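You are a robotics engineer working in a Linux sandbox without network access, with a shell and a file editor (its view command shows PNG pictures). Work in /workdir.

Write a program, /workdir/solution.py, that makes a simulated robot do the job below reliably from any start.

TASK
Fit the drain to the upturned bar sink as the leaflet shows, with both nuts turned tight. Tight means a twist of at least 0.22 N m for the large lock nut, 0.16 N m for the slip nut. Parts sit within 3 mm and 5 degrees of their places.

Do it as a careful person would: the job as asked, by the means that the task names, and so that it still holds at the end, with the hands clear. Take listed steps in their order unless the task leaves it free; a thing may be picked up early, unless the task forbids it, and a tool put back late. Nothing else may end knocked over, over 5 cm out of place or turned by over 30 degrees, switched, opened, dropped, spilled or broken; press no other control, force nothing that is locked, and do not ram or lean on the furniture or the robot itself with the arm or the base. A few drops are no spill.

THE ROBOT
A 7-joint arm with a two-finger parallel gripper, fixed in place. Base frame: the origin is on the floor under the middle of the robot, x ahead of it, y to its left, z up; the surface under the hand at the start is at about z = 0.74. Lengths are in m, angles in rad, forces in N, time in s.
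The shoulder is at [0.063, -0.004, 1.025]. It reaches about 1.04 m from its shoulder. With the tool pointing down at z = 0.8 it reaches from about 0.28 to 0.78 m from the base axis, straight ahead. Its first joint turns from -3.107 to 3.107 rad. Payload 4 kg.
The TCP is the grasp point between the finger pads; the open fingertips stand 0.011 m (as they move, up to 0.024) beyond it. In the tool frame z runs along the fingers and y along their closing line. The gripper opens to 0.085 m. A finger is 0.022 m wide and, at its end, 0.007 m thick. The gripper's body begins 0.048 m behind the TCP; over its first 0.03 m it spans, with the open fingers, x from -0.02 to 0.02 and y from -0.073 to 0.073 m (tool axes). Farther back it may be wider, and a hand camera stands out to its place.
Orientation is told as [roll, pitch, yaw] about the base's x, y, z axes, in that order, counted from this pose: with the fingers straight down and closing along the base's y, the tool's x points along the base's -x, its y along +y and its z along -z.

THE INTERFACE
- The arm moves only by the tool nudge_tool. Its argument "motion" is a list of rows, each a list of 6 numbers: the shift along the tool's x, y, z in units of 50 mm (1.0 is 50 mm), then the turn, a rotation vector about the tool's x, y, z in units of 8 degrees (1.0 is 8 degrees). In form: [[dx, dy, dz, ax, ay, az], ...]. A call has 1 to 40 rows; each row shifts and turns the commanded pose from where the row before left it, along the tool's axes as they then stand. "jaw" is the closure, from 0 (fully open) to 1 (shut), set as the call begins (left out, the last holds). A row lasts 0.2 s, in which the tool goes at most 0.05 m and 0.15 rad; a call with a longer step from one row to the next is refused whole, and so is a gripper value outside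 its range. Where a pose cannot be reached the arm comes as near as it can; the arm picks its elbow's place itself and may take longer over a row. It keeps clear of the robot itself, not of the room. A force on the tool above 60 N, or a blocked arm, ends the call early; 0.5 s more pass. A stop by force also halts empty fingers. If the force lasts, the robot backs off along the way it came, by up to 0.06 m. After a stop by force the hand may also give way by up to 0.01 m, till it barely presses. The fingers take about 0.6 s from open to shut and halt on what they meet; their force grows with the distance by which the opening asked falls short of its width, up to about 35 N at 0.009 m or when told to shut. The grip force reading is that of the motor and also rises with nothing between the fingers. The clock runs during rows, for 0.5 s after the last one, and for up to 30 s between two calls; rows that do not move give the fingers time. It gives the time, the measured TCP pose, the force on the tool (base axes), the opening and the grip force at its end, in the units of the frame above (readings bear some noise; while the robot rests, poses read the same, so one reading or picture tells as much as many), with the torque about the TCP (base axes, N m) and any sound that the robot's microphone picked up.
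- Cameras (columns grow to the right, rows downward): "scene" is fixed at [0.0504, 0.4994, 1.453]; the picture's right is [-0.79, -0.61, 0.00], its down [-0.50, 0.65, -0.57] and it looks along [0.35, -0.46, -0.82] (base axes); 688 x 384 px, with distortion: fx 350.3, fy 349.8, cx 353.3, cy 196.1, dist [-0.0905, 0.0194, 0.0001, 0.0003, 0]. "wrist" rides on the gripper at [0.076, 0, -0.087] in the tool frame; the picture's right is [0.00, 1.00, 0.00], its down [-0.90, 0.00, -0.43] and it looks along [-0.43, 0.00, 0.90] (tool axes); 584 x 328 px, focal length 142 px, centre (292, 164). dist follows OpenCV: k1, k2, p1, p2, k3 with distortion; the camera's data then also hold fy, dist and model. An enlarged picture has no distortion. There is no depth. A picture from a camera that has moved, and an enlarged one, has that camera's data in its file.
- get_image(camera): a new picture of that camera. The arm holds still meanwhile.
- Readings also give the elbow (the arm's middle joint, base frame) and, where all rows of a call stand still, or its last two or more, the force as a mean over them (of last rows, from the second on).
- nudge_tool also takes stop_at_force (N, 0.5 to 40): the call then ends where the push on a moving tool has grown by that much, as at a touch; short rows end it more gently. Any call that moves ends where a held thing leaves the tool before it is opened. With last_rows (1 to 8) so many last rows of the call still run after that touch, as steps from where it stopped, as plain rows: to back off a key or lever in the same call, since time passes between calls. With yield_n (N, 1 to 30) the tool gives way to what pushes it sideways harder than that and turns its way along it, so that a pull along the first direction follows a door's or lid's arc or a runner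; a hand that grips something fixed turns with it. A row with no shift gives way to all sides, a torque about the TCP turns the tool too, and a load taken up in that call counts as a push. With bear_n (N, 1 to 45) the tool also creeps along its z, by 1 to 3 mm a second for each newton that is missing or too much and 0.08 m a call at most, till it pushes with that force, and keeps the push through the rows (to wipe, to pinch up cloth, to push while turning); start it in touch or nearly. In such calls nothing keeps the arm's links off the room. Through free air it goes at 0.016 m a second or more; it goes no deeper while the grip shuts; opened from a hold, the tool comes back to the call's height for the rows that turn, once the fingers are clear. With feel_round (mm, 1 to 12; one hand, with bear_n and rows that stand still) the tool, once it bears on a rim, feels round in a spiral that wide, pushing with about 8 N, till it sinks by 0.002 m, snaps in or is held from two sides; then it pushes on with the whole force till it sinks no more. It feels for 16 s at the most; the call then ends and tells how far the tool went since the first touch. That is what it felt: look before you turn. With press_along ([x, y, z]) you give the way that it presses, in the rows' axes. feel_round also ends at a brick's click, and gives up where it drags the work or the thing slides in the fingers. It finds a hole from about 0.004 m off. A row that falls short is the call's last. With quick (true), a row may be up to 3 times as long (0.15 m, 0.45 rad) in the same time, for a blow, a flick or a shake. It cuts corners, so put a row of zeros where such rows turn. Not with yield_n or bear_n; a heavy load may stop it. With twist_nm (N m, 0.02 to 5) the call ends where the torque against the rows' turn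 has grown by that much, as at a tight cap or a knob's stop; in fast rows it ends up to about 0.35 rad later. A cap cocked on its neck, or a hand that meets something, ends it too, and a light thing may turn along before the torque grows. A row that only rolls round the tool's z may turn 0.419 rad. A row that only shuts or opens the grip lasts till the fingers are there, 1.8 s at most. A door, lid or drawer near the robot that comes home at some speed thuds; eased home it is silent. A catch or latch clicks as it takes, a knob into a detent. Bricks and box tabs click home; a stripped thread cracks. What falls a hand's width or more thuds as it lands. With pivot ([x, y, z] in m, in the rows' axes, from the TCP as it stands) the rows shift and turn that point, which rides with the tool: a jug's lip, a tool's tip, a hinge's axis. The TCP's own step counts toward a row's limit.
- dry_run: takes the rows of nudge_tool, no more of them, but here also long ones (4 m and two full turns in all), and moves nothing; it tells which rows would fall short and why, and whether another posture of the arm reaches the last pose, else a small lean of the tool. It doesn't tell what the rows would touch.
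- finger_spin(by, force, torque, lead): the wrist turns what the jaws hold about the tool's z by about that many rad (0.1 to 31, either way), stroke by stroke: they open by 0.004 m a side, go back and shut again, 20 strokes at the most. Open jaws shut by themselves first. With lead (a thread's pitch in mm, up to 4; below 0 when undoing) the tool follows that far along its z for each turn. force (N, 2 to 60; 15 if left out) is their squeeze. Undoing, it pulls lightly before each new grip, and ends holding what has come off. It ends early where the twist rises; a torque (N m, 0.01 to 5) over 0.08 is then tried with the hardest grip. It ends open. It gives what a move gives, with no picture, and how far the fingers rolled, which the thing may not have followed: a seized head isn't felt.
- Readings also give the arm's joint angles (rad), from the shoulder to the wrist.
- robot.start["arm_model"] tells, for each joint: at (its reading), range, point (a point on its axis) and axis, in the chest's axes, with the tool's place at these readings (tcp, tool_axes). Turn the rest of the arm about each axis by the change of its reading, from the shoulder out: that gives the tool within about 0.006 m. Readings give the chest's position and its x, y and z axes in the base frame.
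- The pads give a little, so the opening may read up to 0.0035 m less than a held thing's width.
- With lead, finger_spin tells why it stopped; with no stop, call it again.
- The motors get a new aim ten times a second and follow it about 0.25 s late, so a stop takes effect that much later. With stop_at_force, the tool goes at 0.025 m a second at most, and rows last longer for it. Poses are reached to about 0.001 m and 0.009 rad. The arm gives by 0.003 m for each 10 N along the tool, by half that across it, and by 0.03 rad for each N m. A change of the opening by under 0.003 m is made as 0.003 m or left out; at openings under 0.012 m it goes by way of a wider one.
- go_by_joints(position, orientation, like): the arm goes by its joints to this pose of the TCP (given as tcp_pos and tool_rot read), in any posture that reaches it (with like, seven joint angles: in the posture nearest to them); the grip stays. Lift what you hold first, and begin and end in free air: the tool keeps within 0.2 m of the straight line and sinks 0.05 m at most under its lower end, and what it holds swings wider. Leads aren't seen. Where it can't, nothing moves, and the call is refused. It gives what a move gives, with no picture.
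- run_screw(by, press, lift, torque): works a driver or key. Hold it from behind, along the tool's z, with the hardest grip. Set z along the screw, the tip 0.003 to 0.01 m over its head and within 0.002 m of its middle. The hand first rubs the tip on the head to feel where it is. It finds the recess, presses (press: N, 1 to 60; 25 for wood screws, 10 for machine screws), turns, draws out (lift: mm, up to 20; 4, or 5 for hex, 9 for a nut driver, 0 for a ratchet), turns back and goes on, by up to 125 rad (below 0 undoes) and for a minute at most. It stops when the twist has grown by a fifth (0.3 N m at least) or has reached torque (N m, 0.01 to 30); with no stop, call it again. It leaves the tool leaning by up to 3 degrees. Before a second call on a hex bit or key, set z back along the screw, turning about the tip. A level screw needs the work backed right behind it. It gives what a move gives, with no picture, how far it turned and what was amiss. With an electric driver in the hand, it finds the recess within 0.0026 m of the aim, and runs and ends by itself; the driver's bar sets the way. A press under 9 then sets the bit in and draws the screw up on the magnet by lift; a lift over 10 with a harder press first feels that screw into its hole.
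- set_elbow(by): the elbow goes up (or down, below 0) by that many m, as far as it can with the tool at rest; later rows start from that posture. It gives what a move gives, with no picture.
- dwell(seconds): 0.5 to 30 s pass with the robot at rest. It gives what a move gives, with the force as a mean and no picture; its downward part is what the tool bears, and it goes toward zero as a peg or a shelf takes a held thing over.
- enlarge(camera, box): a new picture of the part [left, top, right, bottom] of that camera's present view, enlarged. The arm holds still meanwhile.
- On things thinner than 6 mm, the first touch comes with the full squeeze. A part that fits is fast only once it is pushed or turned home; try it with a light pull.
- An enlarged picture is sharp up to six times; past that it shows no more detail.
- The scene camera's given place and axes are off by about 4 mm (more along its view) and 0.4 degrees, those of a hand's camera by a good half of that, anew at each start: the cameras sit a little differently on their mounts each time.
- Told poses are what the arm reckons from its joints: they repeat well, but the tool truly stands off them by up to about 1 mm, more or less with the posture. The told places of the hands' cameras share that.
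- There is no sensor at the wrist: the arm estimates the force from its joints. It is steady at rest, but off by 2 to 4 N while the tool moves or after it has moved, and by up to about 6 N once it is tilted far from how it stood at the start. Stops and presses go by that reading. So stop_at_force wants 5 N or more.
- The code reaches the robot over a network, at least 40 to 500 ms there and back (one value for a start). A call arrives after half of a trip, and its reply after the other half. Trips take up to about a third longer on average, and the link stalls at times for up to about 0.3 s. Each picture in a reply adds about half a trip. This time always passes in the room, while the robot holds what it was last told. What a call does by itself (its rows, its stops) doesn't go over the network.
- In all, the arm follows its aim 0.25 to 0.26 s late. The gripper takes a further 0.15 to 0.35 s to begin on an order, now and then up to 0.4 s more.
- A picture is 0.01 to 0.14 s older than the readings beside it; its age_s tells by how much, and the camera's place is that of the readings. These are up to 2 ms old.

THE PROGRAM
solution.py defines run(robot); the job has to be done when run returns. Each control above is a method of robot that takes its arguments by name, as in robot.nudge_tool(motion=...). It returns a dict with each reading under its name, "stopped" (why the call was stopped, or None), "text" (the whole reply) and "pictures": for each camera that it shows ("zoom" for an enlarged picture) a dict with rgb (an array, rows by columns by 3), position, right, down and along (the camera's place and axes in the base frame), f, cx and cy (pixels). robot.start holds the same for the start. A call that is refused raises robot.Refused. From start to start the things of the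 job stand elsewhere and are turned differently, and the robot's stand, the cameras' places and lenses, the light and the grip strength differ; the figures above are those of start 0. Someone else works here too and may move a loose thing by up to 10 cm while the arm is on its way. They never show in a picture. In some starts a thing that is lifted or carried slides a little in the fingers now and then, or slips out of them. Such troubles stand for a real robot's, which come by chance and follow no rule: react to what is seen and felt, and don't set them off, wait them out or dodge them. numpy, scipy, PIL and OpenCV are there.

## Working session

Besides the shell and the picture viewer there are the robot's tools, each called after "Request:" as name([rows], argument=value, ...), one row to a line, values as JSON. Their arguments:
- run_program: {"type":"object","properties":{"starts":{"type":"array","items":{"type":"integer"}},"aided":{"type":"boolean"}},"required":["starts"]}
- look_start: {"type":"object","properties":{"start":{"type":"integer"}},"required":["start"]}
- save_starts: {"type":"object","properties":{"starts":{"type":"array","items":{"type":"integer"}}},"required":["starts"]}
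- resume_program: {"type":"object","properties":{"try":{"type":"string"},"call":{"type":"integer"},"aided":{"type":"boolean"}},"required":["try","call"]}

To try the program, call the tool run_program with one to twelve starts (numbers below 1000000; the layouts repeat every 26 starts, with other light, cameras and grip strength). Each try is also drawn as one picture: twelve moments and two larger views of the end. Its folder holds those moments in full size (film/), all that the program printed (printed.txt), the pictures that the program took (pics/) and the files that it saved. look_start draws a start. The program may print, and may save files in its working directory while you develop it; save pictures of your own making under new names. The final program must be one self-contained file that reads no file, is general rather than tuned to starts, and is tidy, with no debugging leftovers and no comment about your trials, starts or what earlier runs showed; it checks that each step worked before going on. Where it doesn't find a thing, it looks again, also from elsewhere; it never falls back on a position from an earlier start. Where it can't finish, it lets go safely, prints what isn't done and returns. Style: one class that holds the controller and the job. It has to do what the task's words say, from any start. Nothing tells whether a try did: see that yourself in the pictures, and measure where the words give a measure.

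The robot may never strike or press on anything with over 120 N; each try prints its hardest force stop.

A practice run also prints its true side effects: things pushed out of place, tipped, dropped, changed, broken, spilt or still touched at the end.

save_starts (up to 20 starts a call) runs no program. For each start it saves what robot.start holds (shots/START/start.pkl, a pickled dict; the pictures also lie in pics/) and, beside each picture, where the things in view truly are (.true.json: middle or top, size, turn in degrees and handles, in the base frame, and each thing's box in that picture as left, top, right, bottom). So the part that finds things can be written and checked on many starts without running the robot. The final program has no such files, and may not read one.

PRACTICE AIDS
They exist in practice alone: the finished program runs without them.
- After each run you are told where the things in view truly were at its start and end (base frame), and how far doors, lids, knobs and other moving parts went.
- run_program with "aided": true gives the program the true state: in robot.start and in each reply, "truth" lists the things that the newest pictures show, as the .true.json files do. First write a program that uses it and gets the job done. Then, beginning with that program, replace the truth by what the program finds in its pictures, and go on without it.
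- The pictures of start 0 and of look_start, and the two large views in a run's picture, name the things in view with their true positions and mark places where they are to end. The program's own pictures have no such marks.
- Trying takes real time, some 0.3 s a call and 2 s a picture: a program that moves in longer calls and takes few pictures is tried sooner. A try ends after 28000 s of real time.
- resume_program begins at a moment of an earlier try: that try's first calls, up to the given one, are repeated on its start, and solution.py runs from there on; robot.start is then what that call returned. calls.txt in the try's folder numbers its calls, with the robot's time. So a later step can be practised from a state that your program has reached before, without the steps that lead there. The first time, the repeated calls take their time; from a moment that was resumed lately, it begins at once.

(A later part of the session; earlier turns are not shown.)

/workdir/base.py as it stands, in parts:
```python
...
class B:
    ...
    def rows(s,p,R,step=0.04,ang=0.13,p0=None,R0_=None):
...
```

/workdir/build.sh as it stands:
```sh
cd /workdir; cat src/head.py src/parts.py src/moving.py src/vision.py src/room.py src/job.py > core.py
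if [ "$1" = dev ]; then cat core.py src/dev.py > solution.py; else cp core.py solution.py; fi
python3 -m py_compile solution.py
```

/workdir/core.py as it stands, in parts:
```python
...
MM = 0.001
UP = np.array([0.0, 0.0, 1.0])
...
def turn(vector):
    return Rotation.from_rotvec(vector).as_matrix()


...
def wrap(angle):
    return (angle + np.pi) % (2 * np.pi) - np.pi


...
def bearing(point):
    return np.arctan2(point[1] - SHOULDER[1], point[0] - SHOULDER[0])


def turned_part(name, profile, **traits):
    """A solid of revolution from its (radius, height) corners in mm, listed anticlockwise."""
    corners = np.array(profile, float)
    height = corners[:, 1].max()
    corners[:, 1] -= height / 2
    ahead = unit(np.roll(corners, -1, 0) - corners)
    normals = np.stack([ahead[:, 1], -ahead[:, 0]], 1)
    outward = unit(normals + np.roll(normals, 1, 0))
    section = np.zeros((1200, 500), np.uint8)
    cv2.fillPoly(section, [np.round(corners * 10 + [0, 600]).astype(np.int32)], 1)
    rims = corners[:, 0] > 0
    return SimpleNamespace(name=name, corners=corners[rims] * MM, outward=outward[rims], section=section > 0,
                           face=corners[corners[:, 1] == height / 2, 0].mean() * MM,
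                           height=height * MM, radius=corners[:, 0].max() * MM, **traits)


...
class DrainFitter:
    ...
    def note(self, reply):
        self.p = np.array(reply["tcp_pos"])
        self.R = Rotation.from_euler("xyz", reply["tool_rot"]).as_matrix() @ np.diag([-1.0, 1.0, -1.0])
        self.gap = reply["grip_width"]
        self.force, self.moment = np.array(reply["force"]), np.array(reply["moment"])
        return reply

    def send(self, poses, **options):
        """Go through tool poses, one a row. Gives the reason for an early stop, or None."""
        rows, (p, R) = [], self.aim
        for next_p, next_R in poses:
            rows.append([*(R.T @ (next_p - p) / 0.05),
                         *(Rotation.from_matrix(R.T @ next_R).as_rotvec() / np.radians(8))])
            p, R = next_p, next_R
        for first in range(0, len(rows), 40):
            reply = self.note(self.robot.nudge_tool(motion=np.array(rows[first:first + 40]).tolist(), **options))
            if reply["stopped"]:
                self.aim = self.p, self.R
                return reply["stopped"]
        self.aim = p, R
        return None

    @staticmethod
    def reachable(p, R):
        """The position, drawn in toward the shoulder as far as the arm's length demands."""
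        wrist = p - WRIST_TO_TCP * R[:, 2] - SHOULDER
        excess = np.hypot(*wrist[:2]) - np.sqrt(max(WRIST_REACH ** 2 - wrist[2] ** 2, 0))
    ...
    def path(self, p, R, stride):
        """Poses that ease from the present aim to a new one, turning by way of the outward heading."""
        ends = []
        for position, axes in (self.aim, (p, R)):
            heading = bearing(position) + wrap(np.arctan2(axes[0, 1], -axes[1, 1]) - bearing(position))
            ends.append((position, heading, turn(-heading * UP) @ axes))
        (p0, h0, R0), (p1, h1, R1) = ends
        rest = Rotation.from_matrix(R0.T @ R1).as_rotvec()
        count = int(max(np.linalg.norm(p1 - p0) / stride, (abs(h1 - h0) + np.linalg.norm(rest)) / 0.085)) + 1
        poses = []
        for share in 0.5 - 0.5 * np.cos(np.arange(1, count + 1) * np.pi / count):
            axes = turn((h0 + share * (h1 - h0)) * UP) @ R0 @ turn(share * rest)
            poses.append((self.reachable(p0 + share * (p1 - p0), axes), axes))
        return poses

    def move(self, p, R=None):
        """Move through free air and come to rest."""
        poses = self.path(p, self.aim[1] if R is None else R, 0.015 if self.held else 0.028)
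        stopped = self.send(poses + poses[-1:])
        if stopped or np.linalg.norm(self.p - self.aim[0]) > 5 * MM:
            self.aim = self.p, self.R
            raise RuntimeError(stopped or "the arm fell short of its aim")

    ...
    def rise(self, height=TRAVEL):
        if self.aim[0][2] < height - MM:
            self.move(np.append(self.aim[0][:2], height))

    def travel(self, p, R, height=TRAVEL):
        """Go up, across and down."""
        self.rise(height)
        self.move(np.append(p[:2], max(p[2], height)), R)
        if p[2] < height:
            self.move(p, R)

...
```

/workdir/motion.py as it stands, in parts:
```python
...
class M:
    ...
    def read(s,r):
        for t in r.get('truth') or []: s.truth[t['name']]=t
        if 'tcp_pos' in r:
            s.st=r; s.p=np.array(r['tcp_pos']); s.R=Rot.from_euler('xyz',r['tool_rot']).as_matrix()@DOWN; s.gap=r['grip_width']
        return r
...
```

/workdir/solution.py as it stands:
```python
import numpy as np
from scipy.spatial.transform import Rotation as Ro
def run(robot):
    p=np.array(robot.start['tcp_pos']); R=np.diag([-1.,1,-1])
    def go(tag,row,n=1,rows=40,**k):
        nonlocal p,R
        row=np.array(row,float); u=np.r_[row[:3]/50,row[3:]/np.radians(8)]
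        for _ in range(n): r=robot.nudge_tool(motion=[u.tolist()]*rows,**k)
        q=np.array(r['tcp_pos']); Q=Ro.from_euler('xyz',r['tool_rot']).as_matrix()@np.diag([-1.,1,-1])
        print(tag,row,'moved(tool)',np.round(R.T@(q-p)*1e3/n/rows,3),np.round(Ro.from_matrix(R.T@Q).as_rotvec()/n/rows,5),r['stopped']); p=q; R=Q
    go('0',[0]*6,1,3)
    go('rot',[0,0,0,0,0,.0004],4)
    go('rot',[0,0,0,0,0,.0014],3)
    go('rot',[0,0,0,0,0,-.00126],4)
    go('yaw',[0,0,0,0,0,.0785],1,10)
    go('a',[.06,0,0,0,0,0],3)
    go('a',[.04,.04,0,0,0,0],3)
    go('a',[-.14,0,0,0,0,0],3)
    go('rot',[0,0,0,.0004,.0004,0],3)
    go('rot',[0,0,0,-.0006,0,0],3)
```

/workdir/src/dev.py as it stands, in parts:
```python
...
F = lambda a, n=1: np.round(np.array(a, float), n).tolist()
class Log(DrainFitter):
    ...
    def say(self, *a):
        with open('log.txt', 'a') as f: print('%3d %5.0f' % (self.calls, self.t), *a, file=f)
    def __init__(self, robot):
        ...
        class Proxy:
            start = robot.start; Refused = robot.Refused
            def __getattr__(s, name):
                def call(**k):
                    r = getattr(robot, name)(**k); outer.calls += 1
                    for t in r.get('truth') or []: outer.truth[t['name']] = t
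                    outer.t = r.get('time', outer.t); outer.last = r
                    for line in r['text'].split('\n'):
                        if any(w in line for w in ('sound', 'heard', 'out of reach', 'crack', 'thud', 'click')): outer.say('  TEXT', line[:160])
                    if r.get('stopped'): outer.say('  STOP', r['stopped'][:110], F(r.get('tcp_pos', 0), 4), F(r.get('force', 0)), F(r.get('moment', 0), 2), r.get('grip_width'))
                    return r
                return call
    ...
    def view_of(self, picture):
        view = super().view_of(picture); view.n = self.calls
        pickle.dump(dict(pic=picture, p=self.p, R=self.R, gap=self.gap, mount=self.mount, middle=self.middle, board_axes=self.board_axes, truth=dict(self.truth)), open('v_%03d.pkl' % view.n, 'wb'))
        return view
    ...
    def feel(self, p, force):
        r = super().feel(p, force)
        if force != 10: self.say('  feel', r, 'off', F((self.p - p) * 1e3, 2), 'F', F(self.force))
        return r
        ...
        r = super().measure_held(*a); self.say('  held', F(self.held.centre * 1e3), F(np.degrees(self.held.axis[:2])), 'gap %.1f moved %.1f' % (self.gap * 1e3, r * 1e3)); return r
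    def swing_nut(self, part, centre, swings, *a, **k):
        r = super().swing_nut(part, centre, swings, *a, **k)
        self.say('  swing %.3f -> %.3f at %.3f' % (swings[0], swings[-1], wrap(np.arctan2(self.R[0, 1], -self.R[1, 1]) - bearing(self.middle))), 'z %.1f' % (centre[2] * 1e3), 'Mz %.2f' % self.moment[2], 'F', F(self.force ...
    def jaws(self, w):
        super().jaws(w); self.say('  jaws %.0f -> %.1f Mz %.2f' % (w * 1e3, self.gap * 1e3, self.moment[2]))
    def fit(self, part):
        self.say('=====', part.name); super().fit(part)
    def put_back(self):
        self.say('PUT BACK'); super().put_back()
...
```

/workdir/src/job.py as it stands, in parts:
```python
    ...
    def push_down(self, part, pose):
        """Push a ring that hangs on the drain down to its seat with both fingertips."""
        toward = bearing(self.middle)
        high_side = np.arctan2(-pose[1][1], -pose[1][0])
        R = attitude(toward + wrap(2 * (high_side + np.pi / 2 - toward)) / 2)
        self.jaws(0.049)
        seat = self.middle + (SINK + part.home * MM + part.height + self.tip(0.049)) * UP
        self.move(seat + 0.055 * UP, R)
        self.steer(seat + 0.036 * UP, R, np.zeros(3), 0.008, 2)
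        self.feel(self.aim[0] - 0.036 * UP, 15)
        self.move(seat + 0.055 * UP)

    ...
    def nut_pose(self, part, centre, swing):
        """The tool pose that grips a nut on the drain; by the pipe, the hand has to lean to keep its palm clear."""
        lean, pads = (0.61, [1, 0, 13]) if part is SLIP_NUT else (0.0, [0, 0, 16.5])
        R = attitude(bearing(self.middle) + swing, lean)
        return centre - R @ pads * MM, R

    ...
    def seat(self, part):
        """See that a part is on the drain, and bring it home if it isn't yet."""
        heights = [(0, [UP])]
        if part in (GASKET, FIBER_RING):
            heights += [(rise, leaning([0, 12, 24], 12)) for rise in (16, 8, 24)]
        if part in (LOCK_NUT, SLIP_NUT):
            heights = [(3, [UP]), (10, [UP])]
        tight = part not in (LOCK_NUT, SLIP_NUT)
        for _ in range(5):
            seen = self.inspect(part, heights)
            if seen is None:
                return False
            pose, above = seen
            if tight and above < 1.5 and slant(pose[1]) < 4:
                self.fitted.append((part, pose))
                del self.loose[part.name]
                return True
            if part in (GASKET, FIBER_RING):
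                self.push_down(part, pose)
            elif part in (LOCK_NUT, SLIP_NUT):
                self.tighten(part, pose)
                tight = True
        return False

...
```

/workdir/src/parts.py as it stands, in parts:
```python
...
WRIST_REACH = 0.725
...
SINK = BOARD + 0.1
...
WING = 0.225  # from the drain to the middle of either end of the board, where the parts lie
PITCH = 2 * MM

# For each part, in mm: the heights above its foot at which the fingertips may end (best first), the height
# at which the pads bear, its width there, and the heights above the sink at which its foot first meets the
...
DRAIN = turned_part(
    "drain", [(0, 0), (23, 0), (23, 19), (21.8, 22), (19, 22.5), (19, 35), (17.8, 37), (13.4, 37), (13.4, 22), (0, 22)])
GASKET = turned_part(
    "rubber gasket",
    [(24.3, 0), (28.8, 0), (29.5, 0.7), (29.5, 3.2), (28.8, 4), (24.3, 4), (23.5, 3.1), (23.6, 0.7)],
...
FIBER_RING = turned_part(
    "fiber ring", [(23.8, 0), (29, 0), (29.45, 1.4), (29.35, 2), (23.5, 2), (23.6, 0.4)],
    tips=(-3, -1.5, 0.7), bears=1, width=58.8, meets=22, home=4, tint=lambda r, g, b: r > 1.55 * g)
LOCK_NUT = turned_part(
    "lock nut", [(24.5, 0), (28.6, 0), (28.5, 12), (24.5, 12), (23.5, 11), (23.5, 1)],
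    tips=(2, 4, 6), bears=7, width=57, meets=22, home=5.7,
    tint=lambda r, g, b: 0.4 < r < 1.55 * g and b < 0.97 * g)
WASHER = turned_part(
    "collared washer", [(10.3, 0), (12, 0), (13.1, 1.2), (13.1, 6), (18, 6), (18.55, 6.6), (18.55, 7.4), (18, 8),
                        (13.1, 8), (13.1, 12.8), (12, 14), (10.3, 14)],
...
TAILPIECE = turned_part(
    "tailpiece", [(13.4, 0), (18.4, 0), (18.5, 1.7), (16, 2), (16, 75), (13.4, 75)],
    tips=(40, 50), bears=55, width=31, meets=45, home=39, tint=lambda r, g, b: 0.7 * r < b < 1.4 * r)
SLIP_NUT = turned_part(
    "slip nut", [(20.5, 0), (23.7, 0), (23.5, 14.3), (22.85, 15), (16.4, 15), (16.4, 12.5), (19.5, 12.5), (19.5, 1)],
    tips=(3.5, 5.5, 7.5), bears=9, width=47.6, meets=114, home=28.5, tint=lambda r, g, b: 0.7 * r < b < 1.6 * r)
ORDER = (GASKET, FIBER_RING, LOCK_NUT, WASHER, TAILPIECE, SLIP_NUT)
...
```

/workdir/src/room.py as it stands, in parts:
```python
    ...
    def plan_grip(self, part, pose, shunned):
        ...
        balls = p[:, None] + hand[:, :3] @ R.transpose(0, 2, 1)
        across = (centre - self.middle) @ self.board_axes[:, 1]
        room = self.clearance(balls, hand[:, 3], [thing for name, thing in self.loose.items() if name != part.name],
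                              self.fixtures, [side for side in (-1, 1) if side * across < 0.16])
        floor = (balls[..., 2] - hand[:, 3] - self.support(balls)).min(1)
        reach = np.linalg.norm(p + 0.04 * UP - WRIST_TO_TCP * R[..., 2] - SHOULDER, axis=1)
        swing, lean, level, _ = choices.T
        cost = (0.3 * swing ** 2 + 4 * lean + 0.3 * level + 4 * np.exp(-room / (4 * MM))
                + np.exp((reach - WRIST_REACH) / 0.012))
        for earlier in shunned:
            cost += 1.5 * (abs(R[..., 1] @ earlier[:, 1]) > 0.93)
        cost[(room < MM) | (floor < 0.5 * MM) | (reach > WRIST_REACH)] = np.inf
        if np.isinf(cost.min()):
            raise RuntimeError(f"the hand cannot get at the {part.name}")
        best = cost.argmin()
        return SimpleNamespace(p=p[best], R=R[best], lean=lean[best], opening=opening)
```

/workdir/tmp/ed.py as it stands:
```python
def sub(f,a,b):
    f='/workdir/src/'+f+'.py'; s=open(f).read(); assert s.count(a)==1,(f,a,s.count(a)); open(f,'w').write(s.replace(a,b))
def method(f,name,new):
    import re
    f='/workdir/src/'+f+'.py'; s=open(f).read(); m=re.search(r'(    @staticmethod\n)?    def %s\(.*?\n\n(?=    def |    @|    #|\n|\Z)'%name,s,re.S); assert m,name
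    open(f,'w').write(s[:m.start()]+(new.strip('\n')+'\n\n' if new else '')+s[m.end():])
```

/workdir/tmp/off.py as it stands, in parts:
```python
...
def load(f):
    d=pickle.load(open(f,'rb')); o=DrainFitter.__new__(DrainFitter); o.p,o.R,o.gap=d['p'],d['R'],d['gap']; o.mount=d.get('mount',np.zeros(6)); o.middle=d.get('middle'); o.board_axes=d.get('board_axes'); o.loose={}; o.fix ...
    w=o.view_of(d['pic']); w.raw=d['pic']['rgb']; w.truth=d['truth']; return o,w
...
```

```bash
cd /workdir && cat runs/022_start22/printed.txt
```

```text
0 [0. 0. 0. 0. 0. 0.] moved(tool) [0.    0.033 0.   ] [-0.001    0.001    0.00133] None
rot [0.     0.     0.     0.     0.     0.0004] moved(tool) [-0.001  0.001  0.   ] [ 1.0e-05 -0.0e+00  3.2e-04] None
rot [0.     0.     0.     0.     0.     0.0014] moved(tool) [ 0.     0.001 -0.002] [ 1.00e-05 -1.00e-05  1.38e-03] None
rot [ 0.       0.       0.       0.       0.      -0.00126] moved(tool) [-0.    -0.001 -0.   ] [-1.0e-05  0.0e+00 -1.2e-03] None
yaw [0.     0.     0.     0.     0.     0.0785] moved(tool) [-0.039  0.041  0.02 ] [-0.00016 -0.00016  0.079  ] None
a [0.06 0.   0.   0.   0.   0.  ] moved(tool) [ 0.102 -0.005 -0.004] [ 2.e-05  0.e+00 -2.e-05] None
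a [0.04 0.04 0.   0.   0.   0.  ] moved(tool) [0. 0. 0.] [ 0.e+00  2.e-05 -0.e+00] None
a [-0.14  0.    0.    0.    0.    0.  ] moved(tool) [-0.1   -0.003  0.001] [0. 0. 0.] None
rot [0.     0.     0.     0.0004 0.0004 0.    ] moved(tool) [-0.002 -0.001 -0.   ] [3.2e-04 3.2e-04 1.0e-05] None
rot [ 0.      0.      0.     -0.0006  0.      0.    ] moved(tool) [-0.     0.001  0.003] [-4.7e-04  1.0e-05 -3.0e-05] None
```

```bash
cd /workdir
cat > tmp/p.py <<'E'
exec(open('/workdir/tmp/ed.py').read())
method('moving','send','''
    def send(self, poses, **options):
        """Go through tool poses, one a row. Gives the reason for an early stop, or None.

        The robot rounds each row to 0.1 mm and 0.01 degrees, so the next row makes up what was lost.
        """
        for first in range(0, len(poses), 40):
            rows, (p, R) = [], self.aim
            for next_p, next_R in poses[first:first + 40]:
                shift = np.round(R.T @ (next_p - p), 4)
                degrees = np.round(Rotation.from_matrix(R.T @ next_R).as_rotvec(degrees=True), 2)
                rows.append([*(shift / 0.05).tolist(), *(degrees / 8).tolist()])
                p, R = p + R @ shift, R @ turn(np.radians(degrees))
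            stopped = self.note(self.robot.nudge_tool(motion=rows, **options))["stopped"]
            self.aim = (self.p, self.R) if stopped else (p, R)
            if stopped:
                return stopped
        return None
''')
method('job','swing_nut','''
    def swing_nut(self, part, centre, start, end, rows, pitch=0.0, **options):
        """Swing the hand about a nut's axis between headings counted from the outward one, following a pitch."""
        return self.send([self.nut_pose(part, centre + (swing - start) / (2 * np.pi) * pitch * UP, swing)
                          for swing in np.linspace(start, end, rows + 1)[1:]], **options)
''')
method('job','tighten','''
    def bears_twist(self, part, centre, swing):
        """Turn a gripped nut on in small steps. Tells whether it steadily resists with ample twist."""
        twists = []
        for step in range(1, 13):
            self.send([self.nut_pose(part, centre, swing - 0.02 * step)] * 3)
            twists.append((self.moment + np.cross(self.p - centre, self.force))[2])
            self.say('   twist %.2f' % twists[-1], 'lag %.3f' % wrap(heading_of(self.R) - heading_of(self.aim[1])), F(self.force), F(self.moment, 2), F((self.p - self.aim[0]) * 1e3), self.gap)
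        return np.mean(twists[-3:]) > 0.45

    def tighten(self, part, centre):
        """Run a nut down its thread stroke by stroke. Tells whether it has come tight."""
        opening, tight = (part.width + 12) * MM, False
        lowest = SINK + (part.home - 0.5) * MM + part.height / 2
        self.jaws(opening)
        p, R = self.nut_pose(part, centre, STROKE)
        self.travel(p - 0.07 * R[:, 2], R, self.p[2])
        self.move(p - 0.02 * R[:, 2])
        if self.feel(p, 12):
            raise RuntimeError(f"the hand cannot get round the {part.name}")
        swing = STROKE
        for _ in range(int((centre[2] - lowest) / PITCH * np.pi / STROKE) + 4):
            if swing < STROKE:
                self.swing_nut(part, centre, swing, STROKE, int((STROKE - swing) / 0.13) + 1)
            self.jaws((part.width - 9) * MM)
            pitch = PITCH if centre[2] > lowest else 0.0
            stopped = self.swing_nut(part, centre, STROKE, -STROKE, 36, pitch, twist_nm=0.4)
            swing = wrap(heading_of(self.R) - bearing(self.middle))
            centre = centre - (STROKE - swing) / (2 * np.pi) * pitch * UP
            tight = stopped and self.bears_twist(part, centre, swing)
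            swing = wrap(heading_of(self.aim[1]) - bearing(self.middle))
            self.jaws(opening)
            if tight:
                break
        self.move(self.aim[0] - 0.07 * self.aim[1][:, 2])
        self.rise(self.aim[0][2] + 0.02)
        return tight
''')
sub('job','''                self.tighten(part, pose)
                tight = True
''','''                tight = self.tighten(part, pose[0])
''')
sub('head','''def turned_part(''','''def heading_of(R):
    """The heading of tool axes, told from the fingers' closing line."""
    return np.arctan2(R[0, 1], -R[1, 1])


def turned_part(''')
sub('moving','np.arctan2(axes[0, 1], -axes[1, 1])','heading_of(axes)')
sub('parts','PITCH = 2 * MM\n','PITCH = 2 * MM\nSTROKE = 1.5  # how far the hand swings to either side as it turns a nut\n')
sub('job','self.feel(self.aim[0] - 0.036 * UP, 15)','self.feel(self.aim[0] - 0.036 * UP, 30)')
sub('room','''                + np.exp((reach - WRIST_REACH) / 0.012))
''','''                + np.exp((reach - WRIST_REACH) / 0.012)
                + 0.3 * (1 - R[..., 1] @ self.R[:, 1]) + 5 * np.linalg.norm((p - self.p)[:, :2], axis=1))
''')
E
python3 tmp/p.py
python3 - <<'E'
s=open('/workdir/src/dev.py').read()
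a=s.index('    def swing_nut'); b=s.index('    def jaws')
s=s[:a]+'''    def swing_nut(self, part, centre, start, end, *a, **k):
        r = super().swing_nut(part, centre, start, end, *a, **k)
        self.say('  swing %.2f -> %.2f at %.3f' % (start, end, wrap(heading_of(self.R) - bearing(self.middle))), 'z %.1f' % (centre[2] * 1e3), 'off', F((self.p - self.aim[0]) * 1e3), 'Mz %.2f' % self.moment[2], 'F', F(self.force), 'gap %.1f' % (self.gap * 1e3)); return r
'''+s[b:]
s=s.replace("r['stopped'][:110]","r['stopped'][:200]")
s=s.replace("start = robot.start; Refused","start = dict(robot.start, pictures=robot.start.get('pictures') if 'wrist' in (robot.start.get('pictures') or {}) else pickle.load(open('/workdir/shots/22/start.pkl', 'rb'))['pictures']); Refused")
s=s.replace("self.say('=====', part.name); super().fit(part)","self.say('=====', part.name); self.save(); super().fit(part)\n    def seat(self, part):\n        self.save(); return super().seat(part)\n    def save(self):\n        pickle.dump(dict(mount=self.mount, middle=self.middle, board_axes=self.board_axes, fixtures=self.fixtures, loose={n: v[1] for n, v in self.loose.items()}, fitted=[(p.name, q) for p, q in self.fitted], aim=self.aim), open('s_%03d.pkl' % self.calls, 'wb'))\n    def restore(self, f):\n        d = pickle.load(open(f, 'rb')); P = {p.name: p for p in (DRAIN, *ORDER)}\n        self.__dict__.update(d); self.loose = {n: (P[n], q) for n, q in d['loose'].items()}; self.fitted = [(P[n], q) for n, q in d['fitted']]\n        if self.aim is None: self.aim = self.p, self.R")
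open('/workdir/src/dev.py','w').write(s)
import pickle,numpy as np
d=pickle.load(open('/workdir/runs/020_start22/v_156.pkl','rb')); UP=np.array([0,0,1.]); m=d['middle']
fit=[('drain',(m+.8725*UP,UP)),('rubber gasket',(m+.856*UP,UP)),('fiber ring',(m+.859*UP,UP))]
loose={'lock nut':(np.array([.696,.015,.76]),UP),'collared washer':(np.array([.512,-.483,.761]),UP),'tailpiece':(np.array([.733,-.4,.791]),UP),'slip nut':(np.array([.602,-.456,.761]),UP)}
pickle.dump(dict(mount=d['mount'],middle=m,board_axes=d['board_axes'],fixtures=[],loose=loose,fitted=fit,aim=None),open('/workdir/tmp/s156.pkl','wb'))
E
./build.sh dev; cat >> solution.py <<'E'
def run(robot):
    o = Log(robot); o.restore('/workdir/tmp/s156.pkl'); print(o.seat(LOCK_NUT))
    for part in ORDER[3:]: o.fit(part)
    o.put_back()
E
```

```text
(no output)
```

Request:
resume_program(try="runs/020_start22", call=156, aided=true)

```text
start 22: the program ran to its end; ended at 840 s after 252 calls; force stops 0; side effects: none; picture: runs/023_start22/film.png
truly, at the start (base frame, m): rubber gasket middle [0.515, 0.015, 0.764], turned -90.0 degrees; fiber ring middle [0.605, 0.015, 0.763], turned -90.0 degrees; collared washer middle [0.511, -0.482, 0.761], turned 100.0 degrees; flanged tailpiece middle [0.732, -0.399, 0.791], turned 75.0 degrees; large lock nut middle [0.695, 0.015, 0.76], turned -90.0 degrees; slip nut middle [0.601, -0.455, 0.761], turned 26.0 degrees; upturned bar sink middle [0.605, -0.2, 0.822], turned -90.0 degrees
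truly, at the end (base frame, m): rubber gasket middle [0.604, -0.2, 0.856], turned -110.0 degrees; fiber ring middle [0.605, -0.2, 0.859], turned -22.0 degrees; flanged tailpiece middle [0.604, -0.2, 0.93], turned 85.0 degrees; large lock nut middle [0.605, -0.2, 0.866], turned -137.0 degrees; slip nut middle [0.605, -0.2, 0.89], turned 48.0 degrees; upturned bar sink middle [0.605, -0.2, 0.822], turned -91.0 degrees; sink drain board middle [0.605, -0.2, 0.752], turned -90.0 degrees; leaflet middle [0.877, -0.136, 0.873], turned -92.0 degrees
True
```

```bash
cd /workdir; cut -c1-230 $(ls -d runs/* | tail -1)/log.txt | grep -v 'jaws 69\|jaws 60'
```

```text
  2   293   loc lock nut OK  0.82 [605.8, -200.7, 871.2] d [-0.4, -0.1, 2.5] slant 0.4
  6   304   feel False off [-0.77, 0.56, 0.49] F [1.7, 0.8, 2.4]
  7   306   jaws 48 -> 56.4 Mz 0.02
  8   314   swing 1.50 -> -1.50 at -1.504 z 871.2 off [-0.4, -0.7, 1.2] Mz 0.29 F [1.3, -2.6, 5.5] gap 56.4
 10   322   swing -1.50 -> 1.50 at 1.495 z 870.3 off [-0.2, -0.5, 0.5] Mz 0.02 F [1.0, 0.9, 3.7] gap 69.6
 11   324   jaws 48 -> 57.6 Mz 0.00
 12   333   swing 1.50 -> -1.50 at -1.509 z 870.3 off [-0.9, -1.2, 1.0] Mz -0.07 F [-2.6, -4.4, 5.1] gap 57.6
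 14   340   swing -1.50 -> 1.50 at 1.497 z 869.3 off [-0.1, 0.1, 0.1] Mz -0.11 F [-0.1, 1.5, 1.5] gap 68.8
 15   342   jaws 48 -> 58.0 Mz -0.13
 16   355   swing 1.50 -> -1.50 at -1.511 z 869.3 off [-0.8, -0.8, 1.0] Mz 0.19 F [0.2, -2.6, 4.7] gap 58.0
 18   362   swing -1.50 -> 1.50 at 1.495 z 868.3 off [-0.2, 0.6, 0.4] Mz 0.03 F [0.5, 0.9, 1.7] gap 69.2
 19   364   jaws 48 -> 57.2 Mz 0.02
 20   372   swing 1.50 -> -1.50 at -1.505 z 868.3 off [-0.8, -0.9, 1.1] Mz -0.10 F [-0.7, -3.5, 3.0] gap 57.2
 22   380   swing -1.50 -> 1.50 at 1.495 z 867.4 off [0.3, 0.1, 0.1] Mz 0.05 F [1.1, 0.0, 2.7] gap 69.2
 23   382   jaws 48 -> 56.8 Mz 0.07
 24   390   swing 1.50 -> -1.50 at -1.507 z 867.4 off [-0.7, -0.5, 0.8] Mz -0.01 F [-1.3, -2.3, 4.7] gap 56.4
 26   399   swing -1.50 -> 1.50 at 1.498 z 866.4 off [-0.2, -0.2, 0.4] Mz 0.05 F [0.1, 0.4, 1.6] gap 69.6
 27   400   jaws 48 -> 57.6 Mz 0.16
 28   408   swing 1.50 -> -1.50 at -1.502 z 866.4 off [-0.2, 0.6, 0.5] Mz 0.02 F [-2.7, 2.0, 2.6] gap 57.6
 30   416   swing -1.50 -> 1.50 at 1.500 z 865.5 off [0.3, 0.1, 0.0] Mz -0.11 F [-0.3, 0.9, 2.6] gap 69.6
 31   418   jaws 48 -> 58.0 Mz -0.06
 32   421   STOP stopped in row 12: the torque grew by the amount asked; the commanded pose is now the measured one [0.6052, -0.2006, 0.882] [1.8, -0.2, 2.2] [0.27, 0.7, -0.21] 0.058
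 32   421   swing 1.50 -> -1.50 at 0.627 z 865.5 off [0.0, 0.0, 0.0] Mz -0.21 F [1.8, -0.2, 2.2] gap 58.0
 33   422    twist 0.22 lag 0.009 [2.0, 0.1, 1.6] [0.06, 0.66, 0.22] [-0.1, 0.5, 0.1] 0.058
 34   424    twist 0.04 lag 0.018 [1.3, 2.7, 0.5] [-1.0, 0.13, 0.04] [-0.0, 1.0, -0.2] 0.0576
 35   425    twist -0.01 lag 0.018 [1.4, 0.4, 1.7] [-0.37, 0.09, -0.01] [0.1, 1.0, -0.2] 0.0576
 36   426    twist 0.32 lag 0.014 [-2.0, 1.3, 3.6] [-0.31, -0.07, 0.32] [0.2, 1.0, -0.3] 0.0576
 37   427    twist 0.23 lag 0.016 [-0.7, 0.4, 3.2] [-0.15, 0.09, 0.23] [0.2, 1.1, -0.3] 0.0576
 38   429    twist 0.25 lag 0.019 [-0.7, 0.6, 2.9] [-0.27, 0.1, 0.25] [0.3, 1.1, -0.4] 0.0572
 39   430    twist 0.24 lag 0.014 [-1.5, 0.9, 0.7] [-0.55, -0.09, 0.24] [0.2, 1.1, -0.4] 0.0572
 40   431    twist 0.16 lag 0.011 [-2.9, 1.1, 3.4] [-0.31, -0.15, 0.16] [0.1, 1.0, -0.4] 0.0568
 41   432    twist 0.09 lag 0.011 [-2.2, 0.2, 2.8] [-0.03, 0.08, 0.09] [-0.1, 0.9, -0.3] 0.0564
 42   434    twist -0.10 lag 0.005 [0.7, 0.4, 0.6] [0.33, 0.37, -0.1] [-0.4, 0.9, -0.3] 0.0564
 43   435    twist 0.40 lag 0.014 [-0.9, 3.1, 0.3] [-0.98, 0.0, 0.4] [-0.3, 1.0, -0.4] 0.056
 44   437    twist 0.32 lag 0.013 [1.1, -0.8, 1.1] [0.59, 0.28, 0.32] [-0.0, 0.9, -0.5] 0.056
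 46   441   swing 0.39 -> 1.50 at 1.505 z 865.2 off [-0.1, 0.6, -0.5] Mz 0.10 F [0.0, 1.3, 4.2] gap 69.2
 47   444   jaws 48 -> 56.8 Mz 0.02
 48   445   STOP stopped in row 3: the torque grew by the amount asked; the commanded pose is now the measured one [0.6053, -0.2007, 0.8814] [-1.6, 1.1, 1.0] [-0.52, -0.59, -0.16] 0.056
 48   445   swing 1.50 -> -1.50 at 1.416 z 865.2 off [0.0, 0.0, 0.0] Mz -0.16 F [-1.6, 1.1, 1.0] gap 56.0
 49   446    twist 0.15 lag 0.015 [-3.2, 2.2, 2.6] [-0.67, -0.96, 0.15] [-0.1, 0.8, -0.4] 0.056
 50   447    twist -0.04 lag 0.012 [0.0, 1.4, 2.7] [-0.4, -0.58, -0.04] [-0.3, 1.2, -0.5] 0.056
 51   449    twist -0.06 lag 0.020 [-0.6, 0.9, 0.2] [-0.45, -0.53, -0.06] [-0.2, 0.7, -0.6] 0.056
 52   450    twist 0.64 lag 0.030 [-3.9, 0.6, 0.7] [-0.36, 0.04, 0.64] [-0.3, 0.5, -0.5] 0.056
 53   451    twist 0.99 lag 0.037 [-3.7, -1.2, 2.1] [-0.09, -0.07, 0.99] [-0.4, 0.5, -0.5] 0.0564
 54   452    twist 0.84 lag 0.036 [-1.9, -2.5, 3.0] [-0.15, -0.08, 0.84] [-0.2, 0.7, -0.4] 0.0564
 55   454    twist 0.96 lag 0.044 [1.7, -1.9, 3.5] [-0.03, -0.03, 0.96] [-0.1, 0.9, -0.5] 0.0564
 56   456    twist 0.84 lag 0.038 [2.7, -1.9, 2.3] [0.53, 0.88, 0.84] [-0.1, 0.9, -0.4] 0.0568
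 57   457    twist 0.82 lag 0.044 [4.0, -0.8, 3.6] [0.13, 0.53, 0.82] [0.0, 1.0, -0.3] 0.0568
 58   458    twist 0.96 lag 0.045 [1.0, 1.1, 2.0] [0.22, 0.73, 0.96] [0.1, 1.0, -0.2] 0.0572
 59   459    twist 0.86 lag 0.039 [2.3, 0.0, 0.9] [0.24, 0.66, 0.86] [0.2, 1.0, -0.1] 0.0572
 60   460    twist 0.74 lag 0.036 [1.0, 0.6, 3.0] [-0.13, -0.07, 0.74] [0.3, 1.2, 0.0] 0.0576
 65   469   loc lock nut OK  0.78 [606.0, -200.6, 865.3] d [-0.2, -0.1, -3.4] slant 0.3
 65   469 ===== collared washer
 69   478   jaws 85 -> 85.2 Mz -0.09
 71   482 survey {'slip ': [604.0, -456.0, 759.0], 'colla': [513.0, -483.0, 757.0]}
 71   482 grip collared washer [513.5, -483.1, 778.0] swing 0.0 lean 0
 72   486   jaws 51 -> 51.2 Mz -0.22
 75   491   loc collared washer OK  0.85 [511.6, -483.0, 761.2] d [-1.9, 0.1, 4.0] slant 0.3
 75   491 grip collared washer [511.5, -482.9, 780.4] swing 0.0 lean 0
 80   498   steer err [0.06, -0.06, -0.02] F [0.7, -0.1, 2.8]
 81   498   loc collared washer OK  0.85 [511.5, -483.1, 761.0] d [-0.1, -0.2, -0.1] slant 0.3
 82   501   jaws 28 -> 36.8 Mz -0.02
 84   502   loc collared washer OK  0.83 [511.7, -482.9, 780.3] d [-0.1, 0.2, -0.2] slant 0.4
 84   502   held [-0.3, -0.0, 19.7] [-0.1, 0.4] gap 36.8 moved 0.3
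 87   511   loc collared washer OK  0.83 [571.3, -151.0, 918.4] d [0.2, -0.4, 0.3] slant 0.1
 87   511   held [0.1, 0.2, 19.3] [-0.1, 0.4] gap 36.8 moved 0.6
 89   513   loc drain OK  0.82 [606.5, -201.0, 872.8] d [0.4, -0.4, 0.3] slant 0.0
 91   515   loc collared washer OK  0.81 [606.5, -201.2, 910.1] d [0.1, 0.2, -0.2] slant 0.2
 91   515   held [0.2, -0.0, 19.5] [-0.1, 0.6] gap 36.8 moved 0.4
 96   522   steer err [-0.66, 0.43, 0.62] F [0.5, 2.6, 1.1]
 97   523   feel False off [0.04, 0.19, -0.14] F [3.7, 1.6, 3.2]
 98   525   jaws 51 -> 50.8 Mz 0.07
101   527   loc collared washer OK  0.84 [606.3, -200.6, 892.3] d [0.1, -0.1, 0.3] slant 0.5
101   527 ===== tailpiece
105   536   jaws 85 -> 85.2 Mz -0.20
107   540 survey {'slip ': [602.0, -456.0, 760.0], 'tailp': [734.0, -399.0, 790.0]}
107   540 grip tailpiece [731.9, -398.4, 815.2] swing 0.0 lean 15
108   544   jaws 45 -> 45.2 Mz 0.04
111   548   loc tailpiece OK  0.81 [732.8, -399.3, 791.6] d [-0.8, 0.2, 1.3] slant 0.3
111   548 grip tailpiece [731.1, -398.3, 816.7] swing 0.0 lean 15
116   558   steer err [0.21, 0.33, 0.25] F [0.8, 2.1, 2.8]
117   558   loc tailpiece OK  0.72 [732.6, -399.5, 791.5] d [-0.2, -0.2, -0.2] slant 0.3
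118   561   jaws 22 -> 30.8 Mz 0.01
120   562   loc tailpiece OK  0.71 [732.9, -399.1, 811.4] d [-0.0, 0.1, -0.1] slant 0.2
120   562   held [-4.6, -0.0, 24.9] [14.5, 0.1] gap 30.8 moved 0.2
123   571   loc tailpiece OK  0.67 [571.2, -151.0, 957.2] d [-0.2, -0.2, 0.2] slant 0.1
123   571   held [-4.7, 0.2, 24.7] [14.5, 0.1] gap 30.8 moved 0.3
125   573   loc collared washer OK  0.90 [606.1, -200.8, 892.4] d [-0.2, -0.2, 0.1] slant 0.0
127   575   loc tailpiece OK  0.69 [605.8, -201.0, 948.4] d [0.2, 0.2, -0.1] slant 0.2
127   575   held [-4.5, -0.1, 24.8] [14.4, 0.1] gap 30.8 moved 0.4
132   581   steer err [0.29, -0.29, -0.14] F [0.6, 0.1, 1.3]
133   583   feel False off [0.27, 0.18, 1.65] F [-1.0, 0.5, 4.5]
134   585   jaws 45 -> 44.8 Mz 0.04
137   587   loc tailpiece OK  0.79 [606.4, -200.4, 930.8] d [0.3, 0.1, 0.3] slant 0.5
137   587 ===== slip nut
141   596   jaws 85 -> 84.8 Mz 0.21
143   600 survey {'slip ': [604.0, -456.0, 757.0]}
143   600 grip slip nut [603.6, -456.4, 776.0] swing 0.0 lean 0
144   602   jaws 62 -> 62.0 Mz 0.00
147   607   loc slip nut OK  0.84 [601.8, -455.6, 761.7] d [-1.8, 0.8, 5.0] slant 0.5
147   607 grip slip nut [600.6, -454.6, 778.7] swing 0.0 lean 5
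152   615   steer err [0.1, -0.29, 0.21] F [1.1, 1.2, 3.0]
153   615   loc slip nut OK  0.85 [601.8, -455.9, 761.8] d [0.1, -0.4, 0.3] slant 0.3
154   617   jaws 39 -> 47.6 Mz 0.02
156   618   loc slip nut OK  0.82 [601.6, -455.4, 781.4] d [0.1, 0.0, 0.1] slant 0.4
156   618   held [-0.2, -0.0, 17.3] [4.9, 0.6] gap 47.6 moved 0.1
159   628   loc slip nut OK  0.82 [571.4, -150.2, 996.6] d [0.2, -0.2, 0.3] slant 0.2
159   628   held [0.1, 0.1, 17.0] [4.8, 0.5] gap 47.6 moved 0.4
161   630   loc tailpiece OK  0.80 [606.3, -200.3, 930.0] d [-0.1, 0.1, -0.7] slant 0.6
163   632   loc slip nut OK  0.78 [606.1, -200.6, 986.6] d [-0.3, 0.0, -0.3] slant 0.1
163   632   held [-0.2, 0.1, 17.3] [4.9, 0.5] gap 47.6 moved 0.5
168   638   steer err [0.1, -0.09, -0.27] F [0.9, 0.3, 2.1]
170   649   feel False off [0.23, -0.21, 0.5] F [1.0, -0.1, 2.8]
171   651   jaws 62 -> 61.6 Mz -0.01
174   653   loc slip nut OK  0.71 [606.2, -200.0, 896.1] d [0.1, 0.6, 3.1] slant 0.9
179   666   feel False off [0.09, -0.2, 0.52] F [0.6, 3.0, 0.8]
180   668   jaws 39 -> 46.8 Mz -0.04
181   677   swing 1.50 -> -1.50 at -1.500 z 896.1 off [-0.3, -0.3, 1.1] Mz 0.02 F [0.9, 0.6, 4.5] gap 46.8
183   684   swing -1.50 -> 1.50 at 1.500 z 895.1 off [-0.3, 0.2, -0.4] Mz -0.22 F [0.2, 4.2, 1.2] gap 59.6
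184   686   jaws 39 -> 47.2 Mz -0.24
185   688   STOP stopped in row 8: the torque grew by the amount asked; the commanded pose is now the measured one [0.5991, -0.2061, 0.905] [1.4, 0.7, 2.2] [-0.25, 0.52, 0.1] 0.0472
185   688   swing 1.50 -> -1.50 at 0.942 z 895.1 off [0.0, 0.0, 0.0] Mz 0.10 F [1.4, 0.7, 2.2] gap 47.2
186   690    twist -0.09 lag 0.001 [-1.8, -0.1, 4.0] [-0.45, 0.35, -0.08] [-0.3, -1.5, -0.0] 0.0472
187   691    twist -0.02 lag 0.002 [0.1, -0.5, 2.8] [-0.28, 0.45, -0.02] [-0.2, -1.6, -0.0] 0.0472
188   692    twist -0.02 lag 0.002 [0.4, -0.8, 2.1] [-0.25, 0.38, -0.03] [-0.2, -1.5, -0.0] 0.0472
189   693    twist 0.08 lag 0.002 [1.2, -2.8, 2.9] [-0.1, 0.5, 0.05] [-0.2, -1.6, -0.0] 0.0472
190   694    twist 0.07 lag 0.003 [0.3, -1.7, 2.0] [-0.08, 0.43, 0.06] [-0.4, -1.5, -0.1] 0.0472
191   696    twist 0.02 lag 0.003 [-0.7, -2.3, 1.7] [-0.15, 0.27, 0.01] [-0.4, -1.4, -0.1] 0.0472
192   697    twist 0.20 lag 0.006 [0.0, -3.5, 3.4] [-0.08, 0.49, 0.17] [-0.4, -1.4, -0.1] 0.0472
193   698    twist 0.21 lag 0.005 [1.2, -2.7, 1.2] [-0.11, 0.47, 0.18] [-0.4, -1.5, -0.1] 0.0472
194   699    twist 0.25 lag 0.007 [0.6, -3.7, 4.0] [-0.05, 0.66, 0.22] [-0.3, -1.5, -0.1] 0.0472
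195   701    twist 0.07 lag 0.008 [-1.2, -2.0, 1.9] [-0.18, 0.24, 0.06] [-0.4, -1.5, -0.2] 0.0472
196   702    twist 0.16 lag 0.009 [-1.6, -2.9, 3.1] [-0.04, 0.3, 0.14] [-0.4, -1.6, -0.2] 0.0472
197   703    twist 0.06 lag 0.001 [-0.7, -1.7, 1.6] [-0.14, 0.29, 0.05] [-0.4, -1.5, -0.2] 0.0472
199   707   swing 0.70 -> 1.50 at 1.505 z 895.0 off [0.3, 0.8, -0.1] Mz -0.12 F [-1.4, 1.1, 3.1] gap 60.0
200   709   jaws 39 -> 47.6 Mz -0.08
201   717   swing 1.50 -> -1.50 at -1.494 z 895.0 off [-0.2, -0.7, 0.1] Mz -0.09 F [3.0, -1.9, 2.4] gap 47.6
203   724   swing -1.50 -> 1.50 at 1.504 z 894.0 off [-0.5, -0.4, -0.4] Mz 0.03 F [1.1, 3.5, 2.7] gap 59.6
204   726   jaws 39 -> 46.8 Mz 0.05
205   734   swing 1.50 -> -1.50 at -1.492 z 894.0 off [0.2, 0.1, 0.0] Mz -0.11 F [-0.6, 0.3, 1.1] gap 46.8
207   742   swing -1.50 -> 1.50 at 1.508 z 893.1 off [-0.8, 0.3, -0.5] Mz -0.04 F [-0.2, 2.0, 2.5] gap 59.6
208   743   jaws 39 -> 47.2 Mz -0.05
209   752   swing 1.50 -> -1.50 at -1.493 z 893.1 off [-0.1, -0.1, 0.4] Mz -0.07 F [2.2, 0.2, 3.7] gap 47.2
211   760   swing -1.50 -> 1.50 at 1.503 z 892.1 off [-0.7, 0.3, -0.2] Mz -0.06 F [-0.6, 2.8, 0.9] gap 60.0
212   762   jaws 39 -> 48.0 Mz 0.03
213   770   swing 1.50 -> -1.50 at -1.493 z 892.1 off [0.0, 0.1, 0.3] Mz -0.01 F [0.4, 0.4, 4.5] gap 48.0
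215   777   swing -1.50 -> 1.50 at 1.503 z 891.2 off [-0.6, -0.3, -0.5] Mz 0.00 F [0.8, 0.9, 2.8] gap 59.6
216   779   jaws 39 -> 47.6 Mz 0.06
217   787   STOP stopped in row 36: the torque grew by the amount asked; the commanded pose is now the measured one [0.6081, -0.1919, 0.9008] [0.1, 1.6, 4.4] [-0.09, -0.31, -0.1] 0.0476
217   787   swing 1.50 -> -1.50 at -1.440 z 891.2 off [0.0, 0.0, 0.0] Mz -0.10 F [0.1, 1.6, 4.4] gap 47.6
218   788    twist 0.31 lag 0.018 [-1.3, 1.6, 3.5] [-0.09, -0.29, 0.3] [-0.1, 0.0, 0.5] 0.0476
219   790    twist 0.38 lag 0.021 [-2.1, 0.6, 2.7] [0.05, -0.34, 0.36] [-0.1, 0.0, 0.5] 0.0476
220   791    twist 0.40 lag 0.015 [-2.7, 0.5, 3.7] [0.18, -0.45, 0.38] [-0.1, 0.1, 0.4] 0.0476
221   792    twist 0.31 lag 0.015 [-2.0, 0.5, 1.7] [0.08, -0.34, 0.29] [-0.2, 0.0, 0.4] 0.0476
222   793    twist 0.50 lag 0.018 [-3.1, 0.4, 0.8] [-0.02, -0.4, 0.47] [-0.1, 0.2, 0.5] 0.0476
223   794    twist 0.40 lag 0.019 [-1.5, 1.0, 2.1] [-0.05, -0.28, 0.39] [-0.2, 0.2, 0.4] 0.0476
224   796    twist 0.27 lag 0.019 [-1.0, -0.7, 2.6] [0.22, -0.09, 0.26] [-0.3, -0.0, 0.4] 0.0476
225   797    twist 0.32 lag 0.021 [-0.3, 1.0, 1.1] [0.01, -0.09, 0.31] [-0.3, 0.1, 0.4] 0.0472
226   798    twist 0.38 lag 0.016 [-1.7, 1.3, 3.5] [0.16, -0.27, 0.36] [-0.2, 0.2, 0.4] 0.0472
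227   799    twist 0.19 lag 0.017 [-1.3, 1.5, 2.6] [0.05, -0.18, 0.18] [-0.3, 0.3, 0.4] 0.0472
228   801    twist 0.38 lag 0.018 [-2.0, 1.7, 4.1] [0.21, -0.41, 0.36] [-0.1, 0.6, 0.4] 0.0468
229   802    twist 0.42 lag 0.018 [-4.6, 2.8, 2.4] [0.14, -0.27, 0.37] [-0.2, 0.4, 0.4] 0.0468
231   809   swing -1.68 -> 1.50 at 1.509 z 890.2 off [-0.3, 0.3, -0.2] Mz 0.02 F [0.1, 1.3, 2.1] gap 59.6
232   811   jaws 39 -> 46.8 Mz 0.02
233   812   STOP stopped in row 3: the torque grew by the amount asked; the commanded pose is now the measured one [0.6015, -0.2081, 0.9004] [0.6, 1.7, 1.5] [-0.21, 0.38, -0.08] 0.0464
233   812   swing 1.50 -> -1.50 at 1.420 z 890.2 off [0.0, 0.0, 0.0] Mz -0.08 F [0.6, 1.7, 1.5] gap 46.4
234   814    twist 0.29 lag 0.013 [-3.0, 0.2, 2.0] [-0.29, 0.21, 0.32] [-0.6, -1.0, 0.1] 0.0464
235   815    twist 0.71 lag 0.029 [-2.4, -0.5, 1.8] [-0.29, 0.22, 0.73] [-0.5, -1.0, 0.1] 0.0468
236   816    twist 0.92 lag 0.025 [-0.5, -0.4, 3.2] [-0.46, 0.44, 0.92] [-0.2, -0.4, 0.0] 0.0468
237   817    twist 0.84 lag 0.029 [-0.5, 0.6, 0.7] [-0.38, 0.4, 0.85] [0.1, -0.1, 0.0] 0.0472
238   818    twist 0.71 lag 0.027 [2.6, 2.9, 4.8] [-0.76, 0.51, 0.71] [0.2, 0.4, -0.2] 0.0472
239   820    twist 0.93 lag 0.025 [4.3, 0.8, 2.9] [-0.35, 0.57, 0.91] [0.5, 0.7, -0.2] 0.0472
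240   821    twist 0.69 lag 0.018 [3.7, 1.8, 2.2] [-0.32, 0.38, 0.68] [0.9, 0.9, -0.1] 0.0476
241   822    twist 0.58 lag 0.022 [3.9, 0.8, 1.9] [-0.21, 0.34, 0.56] [1.1, 1.2, -0.1] 0.0476
242   824    twist 0.70 lag 0.021 [4.4, 2.1, 1.9] [-0.26, 0.33, 0.69] [1.4, 1.5, -0.1] 0.0476
243   825    twist 0.66 lag 0.022 [3.3, 2.3, 0.1] [-0.1, 0.11, 0.65] [1.7, 1.9, -0.1] 0.0476
244   826    twist 0.59 lag 0.022 [3.5, 3.8, 1.3] [-0.31, 0.17, 0.59] [2.1, 2.2, -0.2] 0.0476
245   827    twist 0.62 lag 0.027 [6.1, 3.5, 2.3] [-0.3, 0.31, 0.61] [2.4, 2.3, -0.2] 0.048
250   837   loc slip nut OK  0.71 [606.1, -199.8, 890.3] d [0.0, 0.7, -2.7] slant 0.5
250   837 PUT BACK
251   839   jaws 72 -> 71.6 Mz 0.15
```

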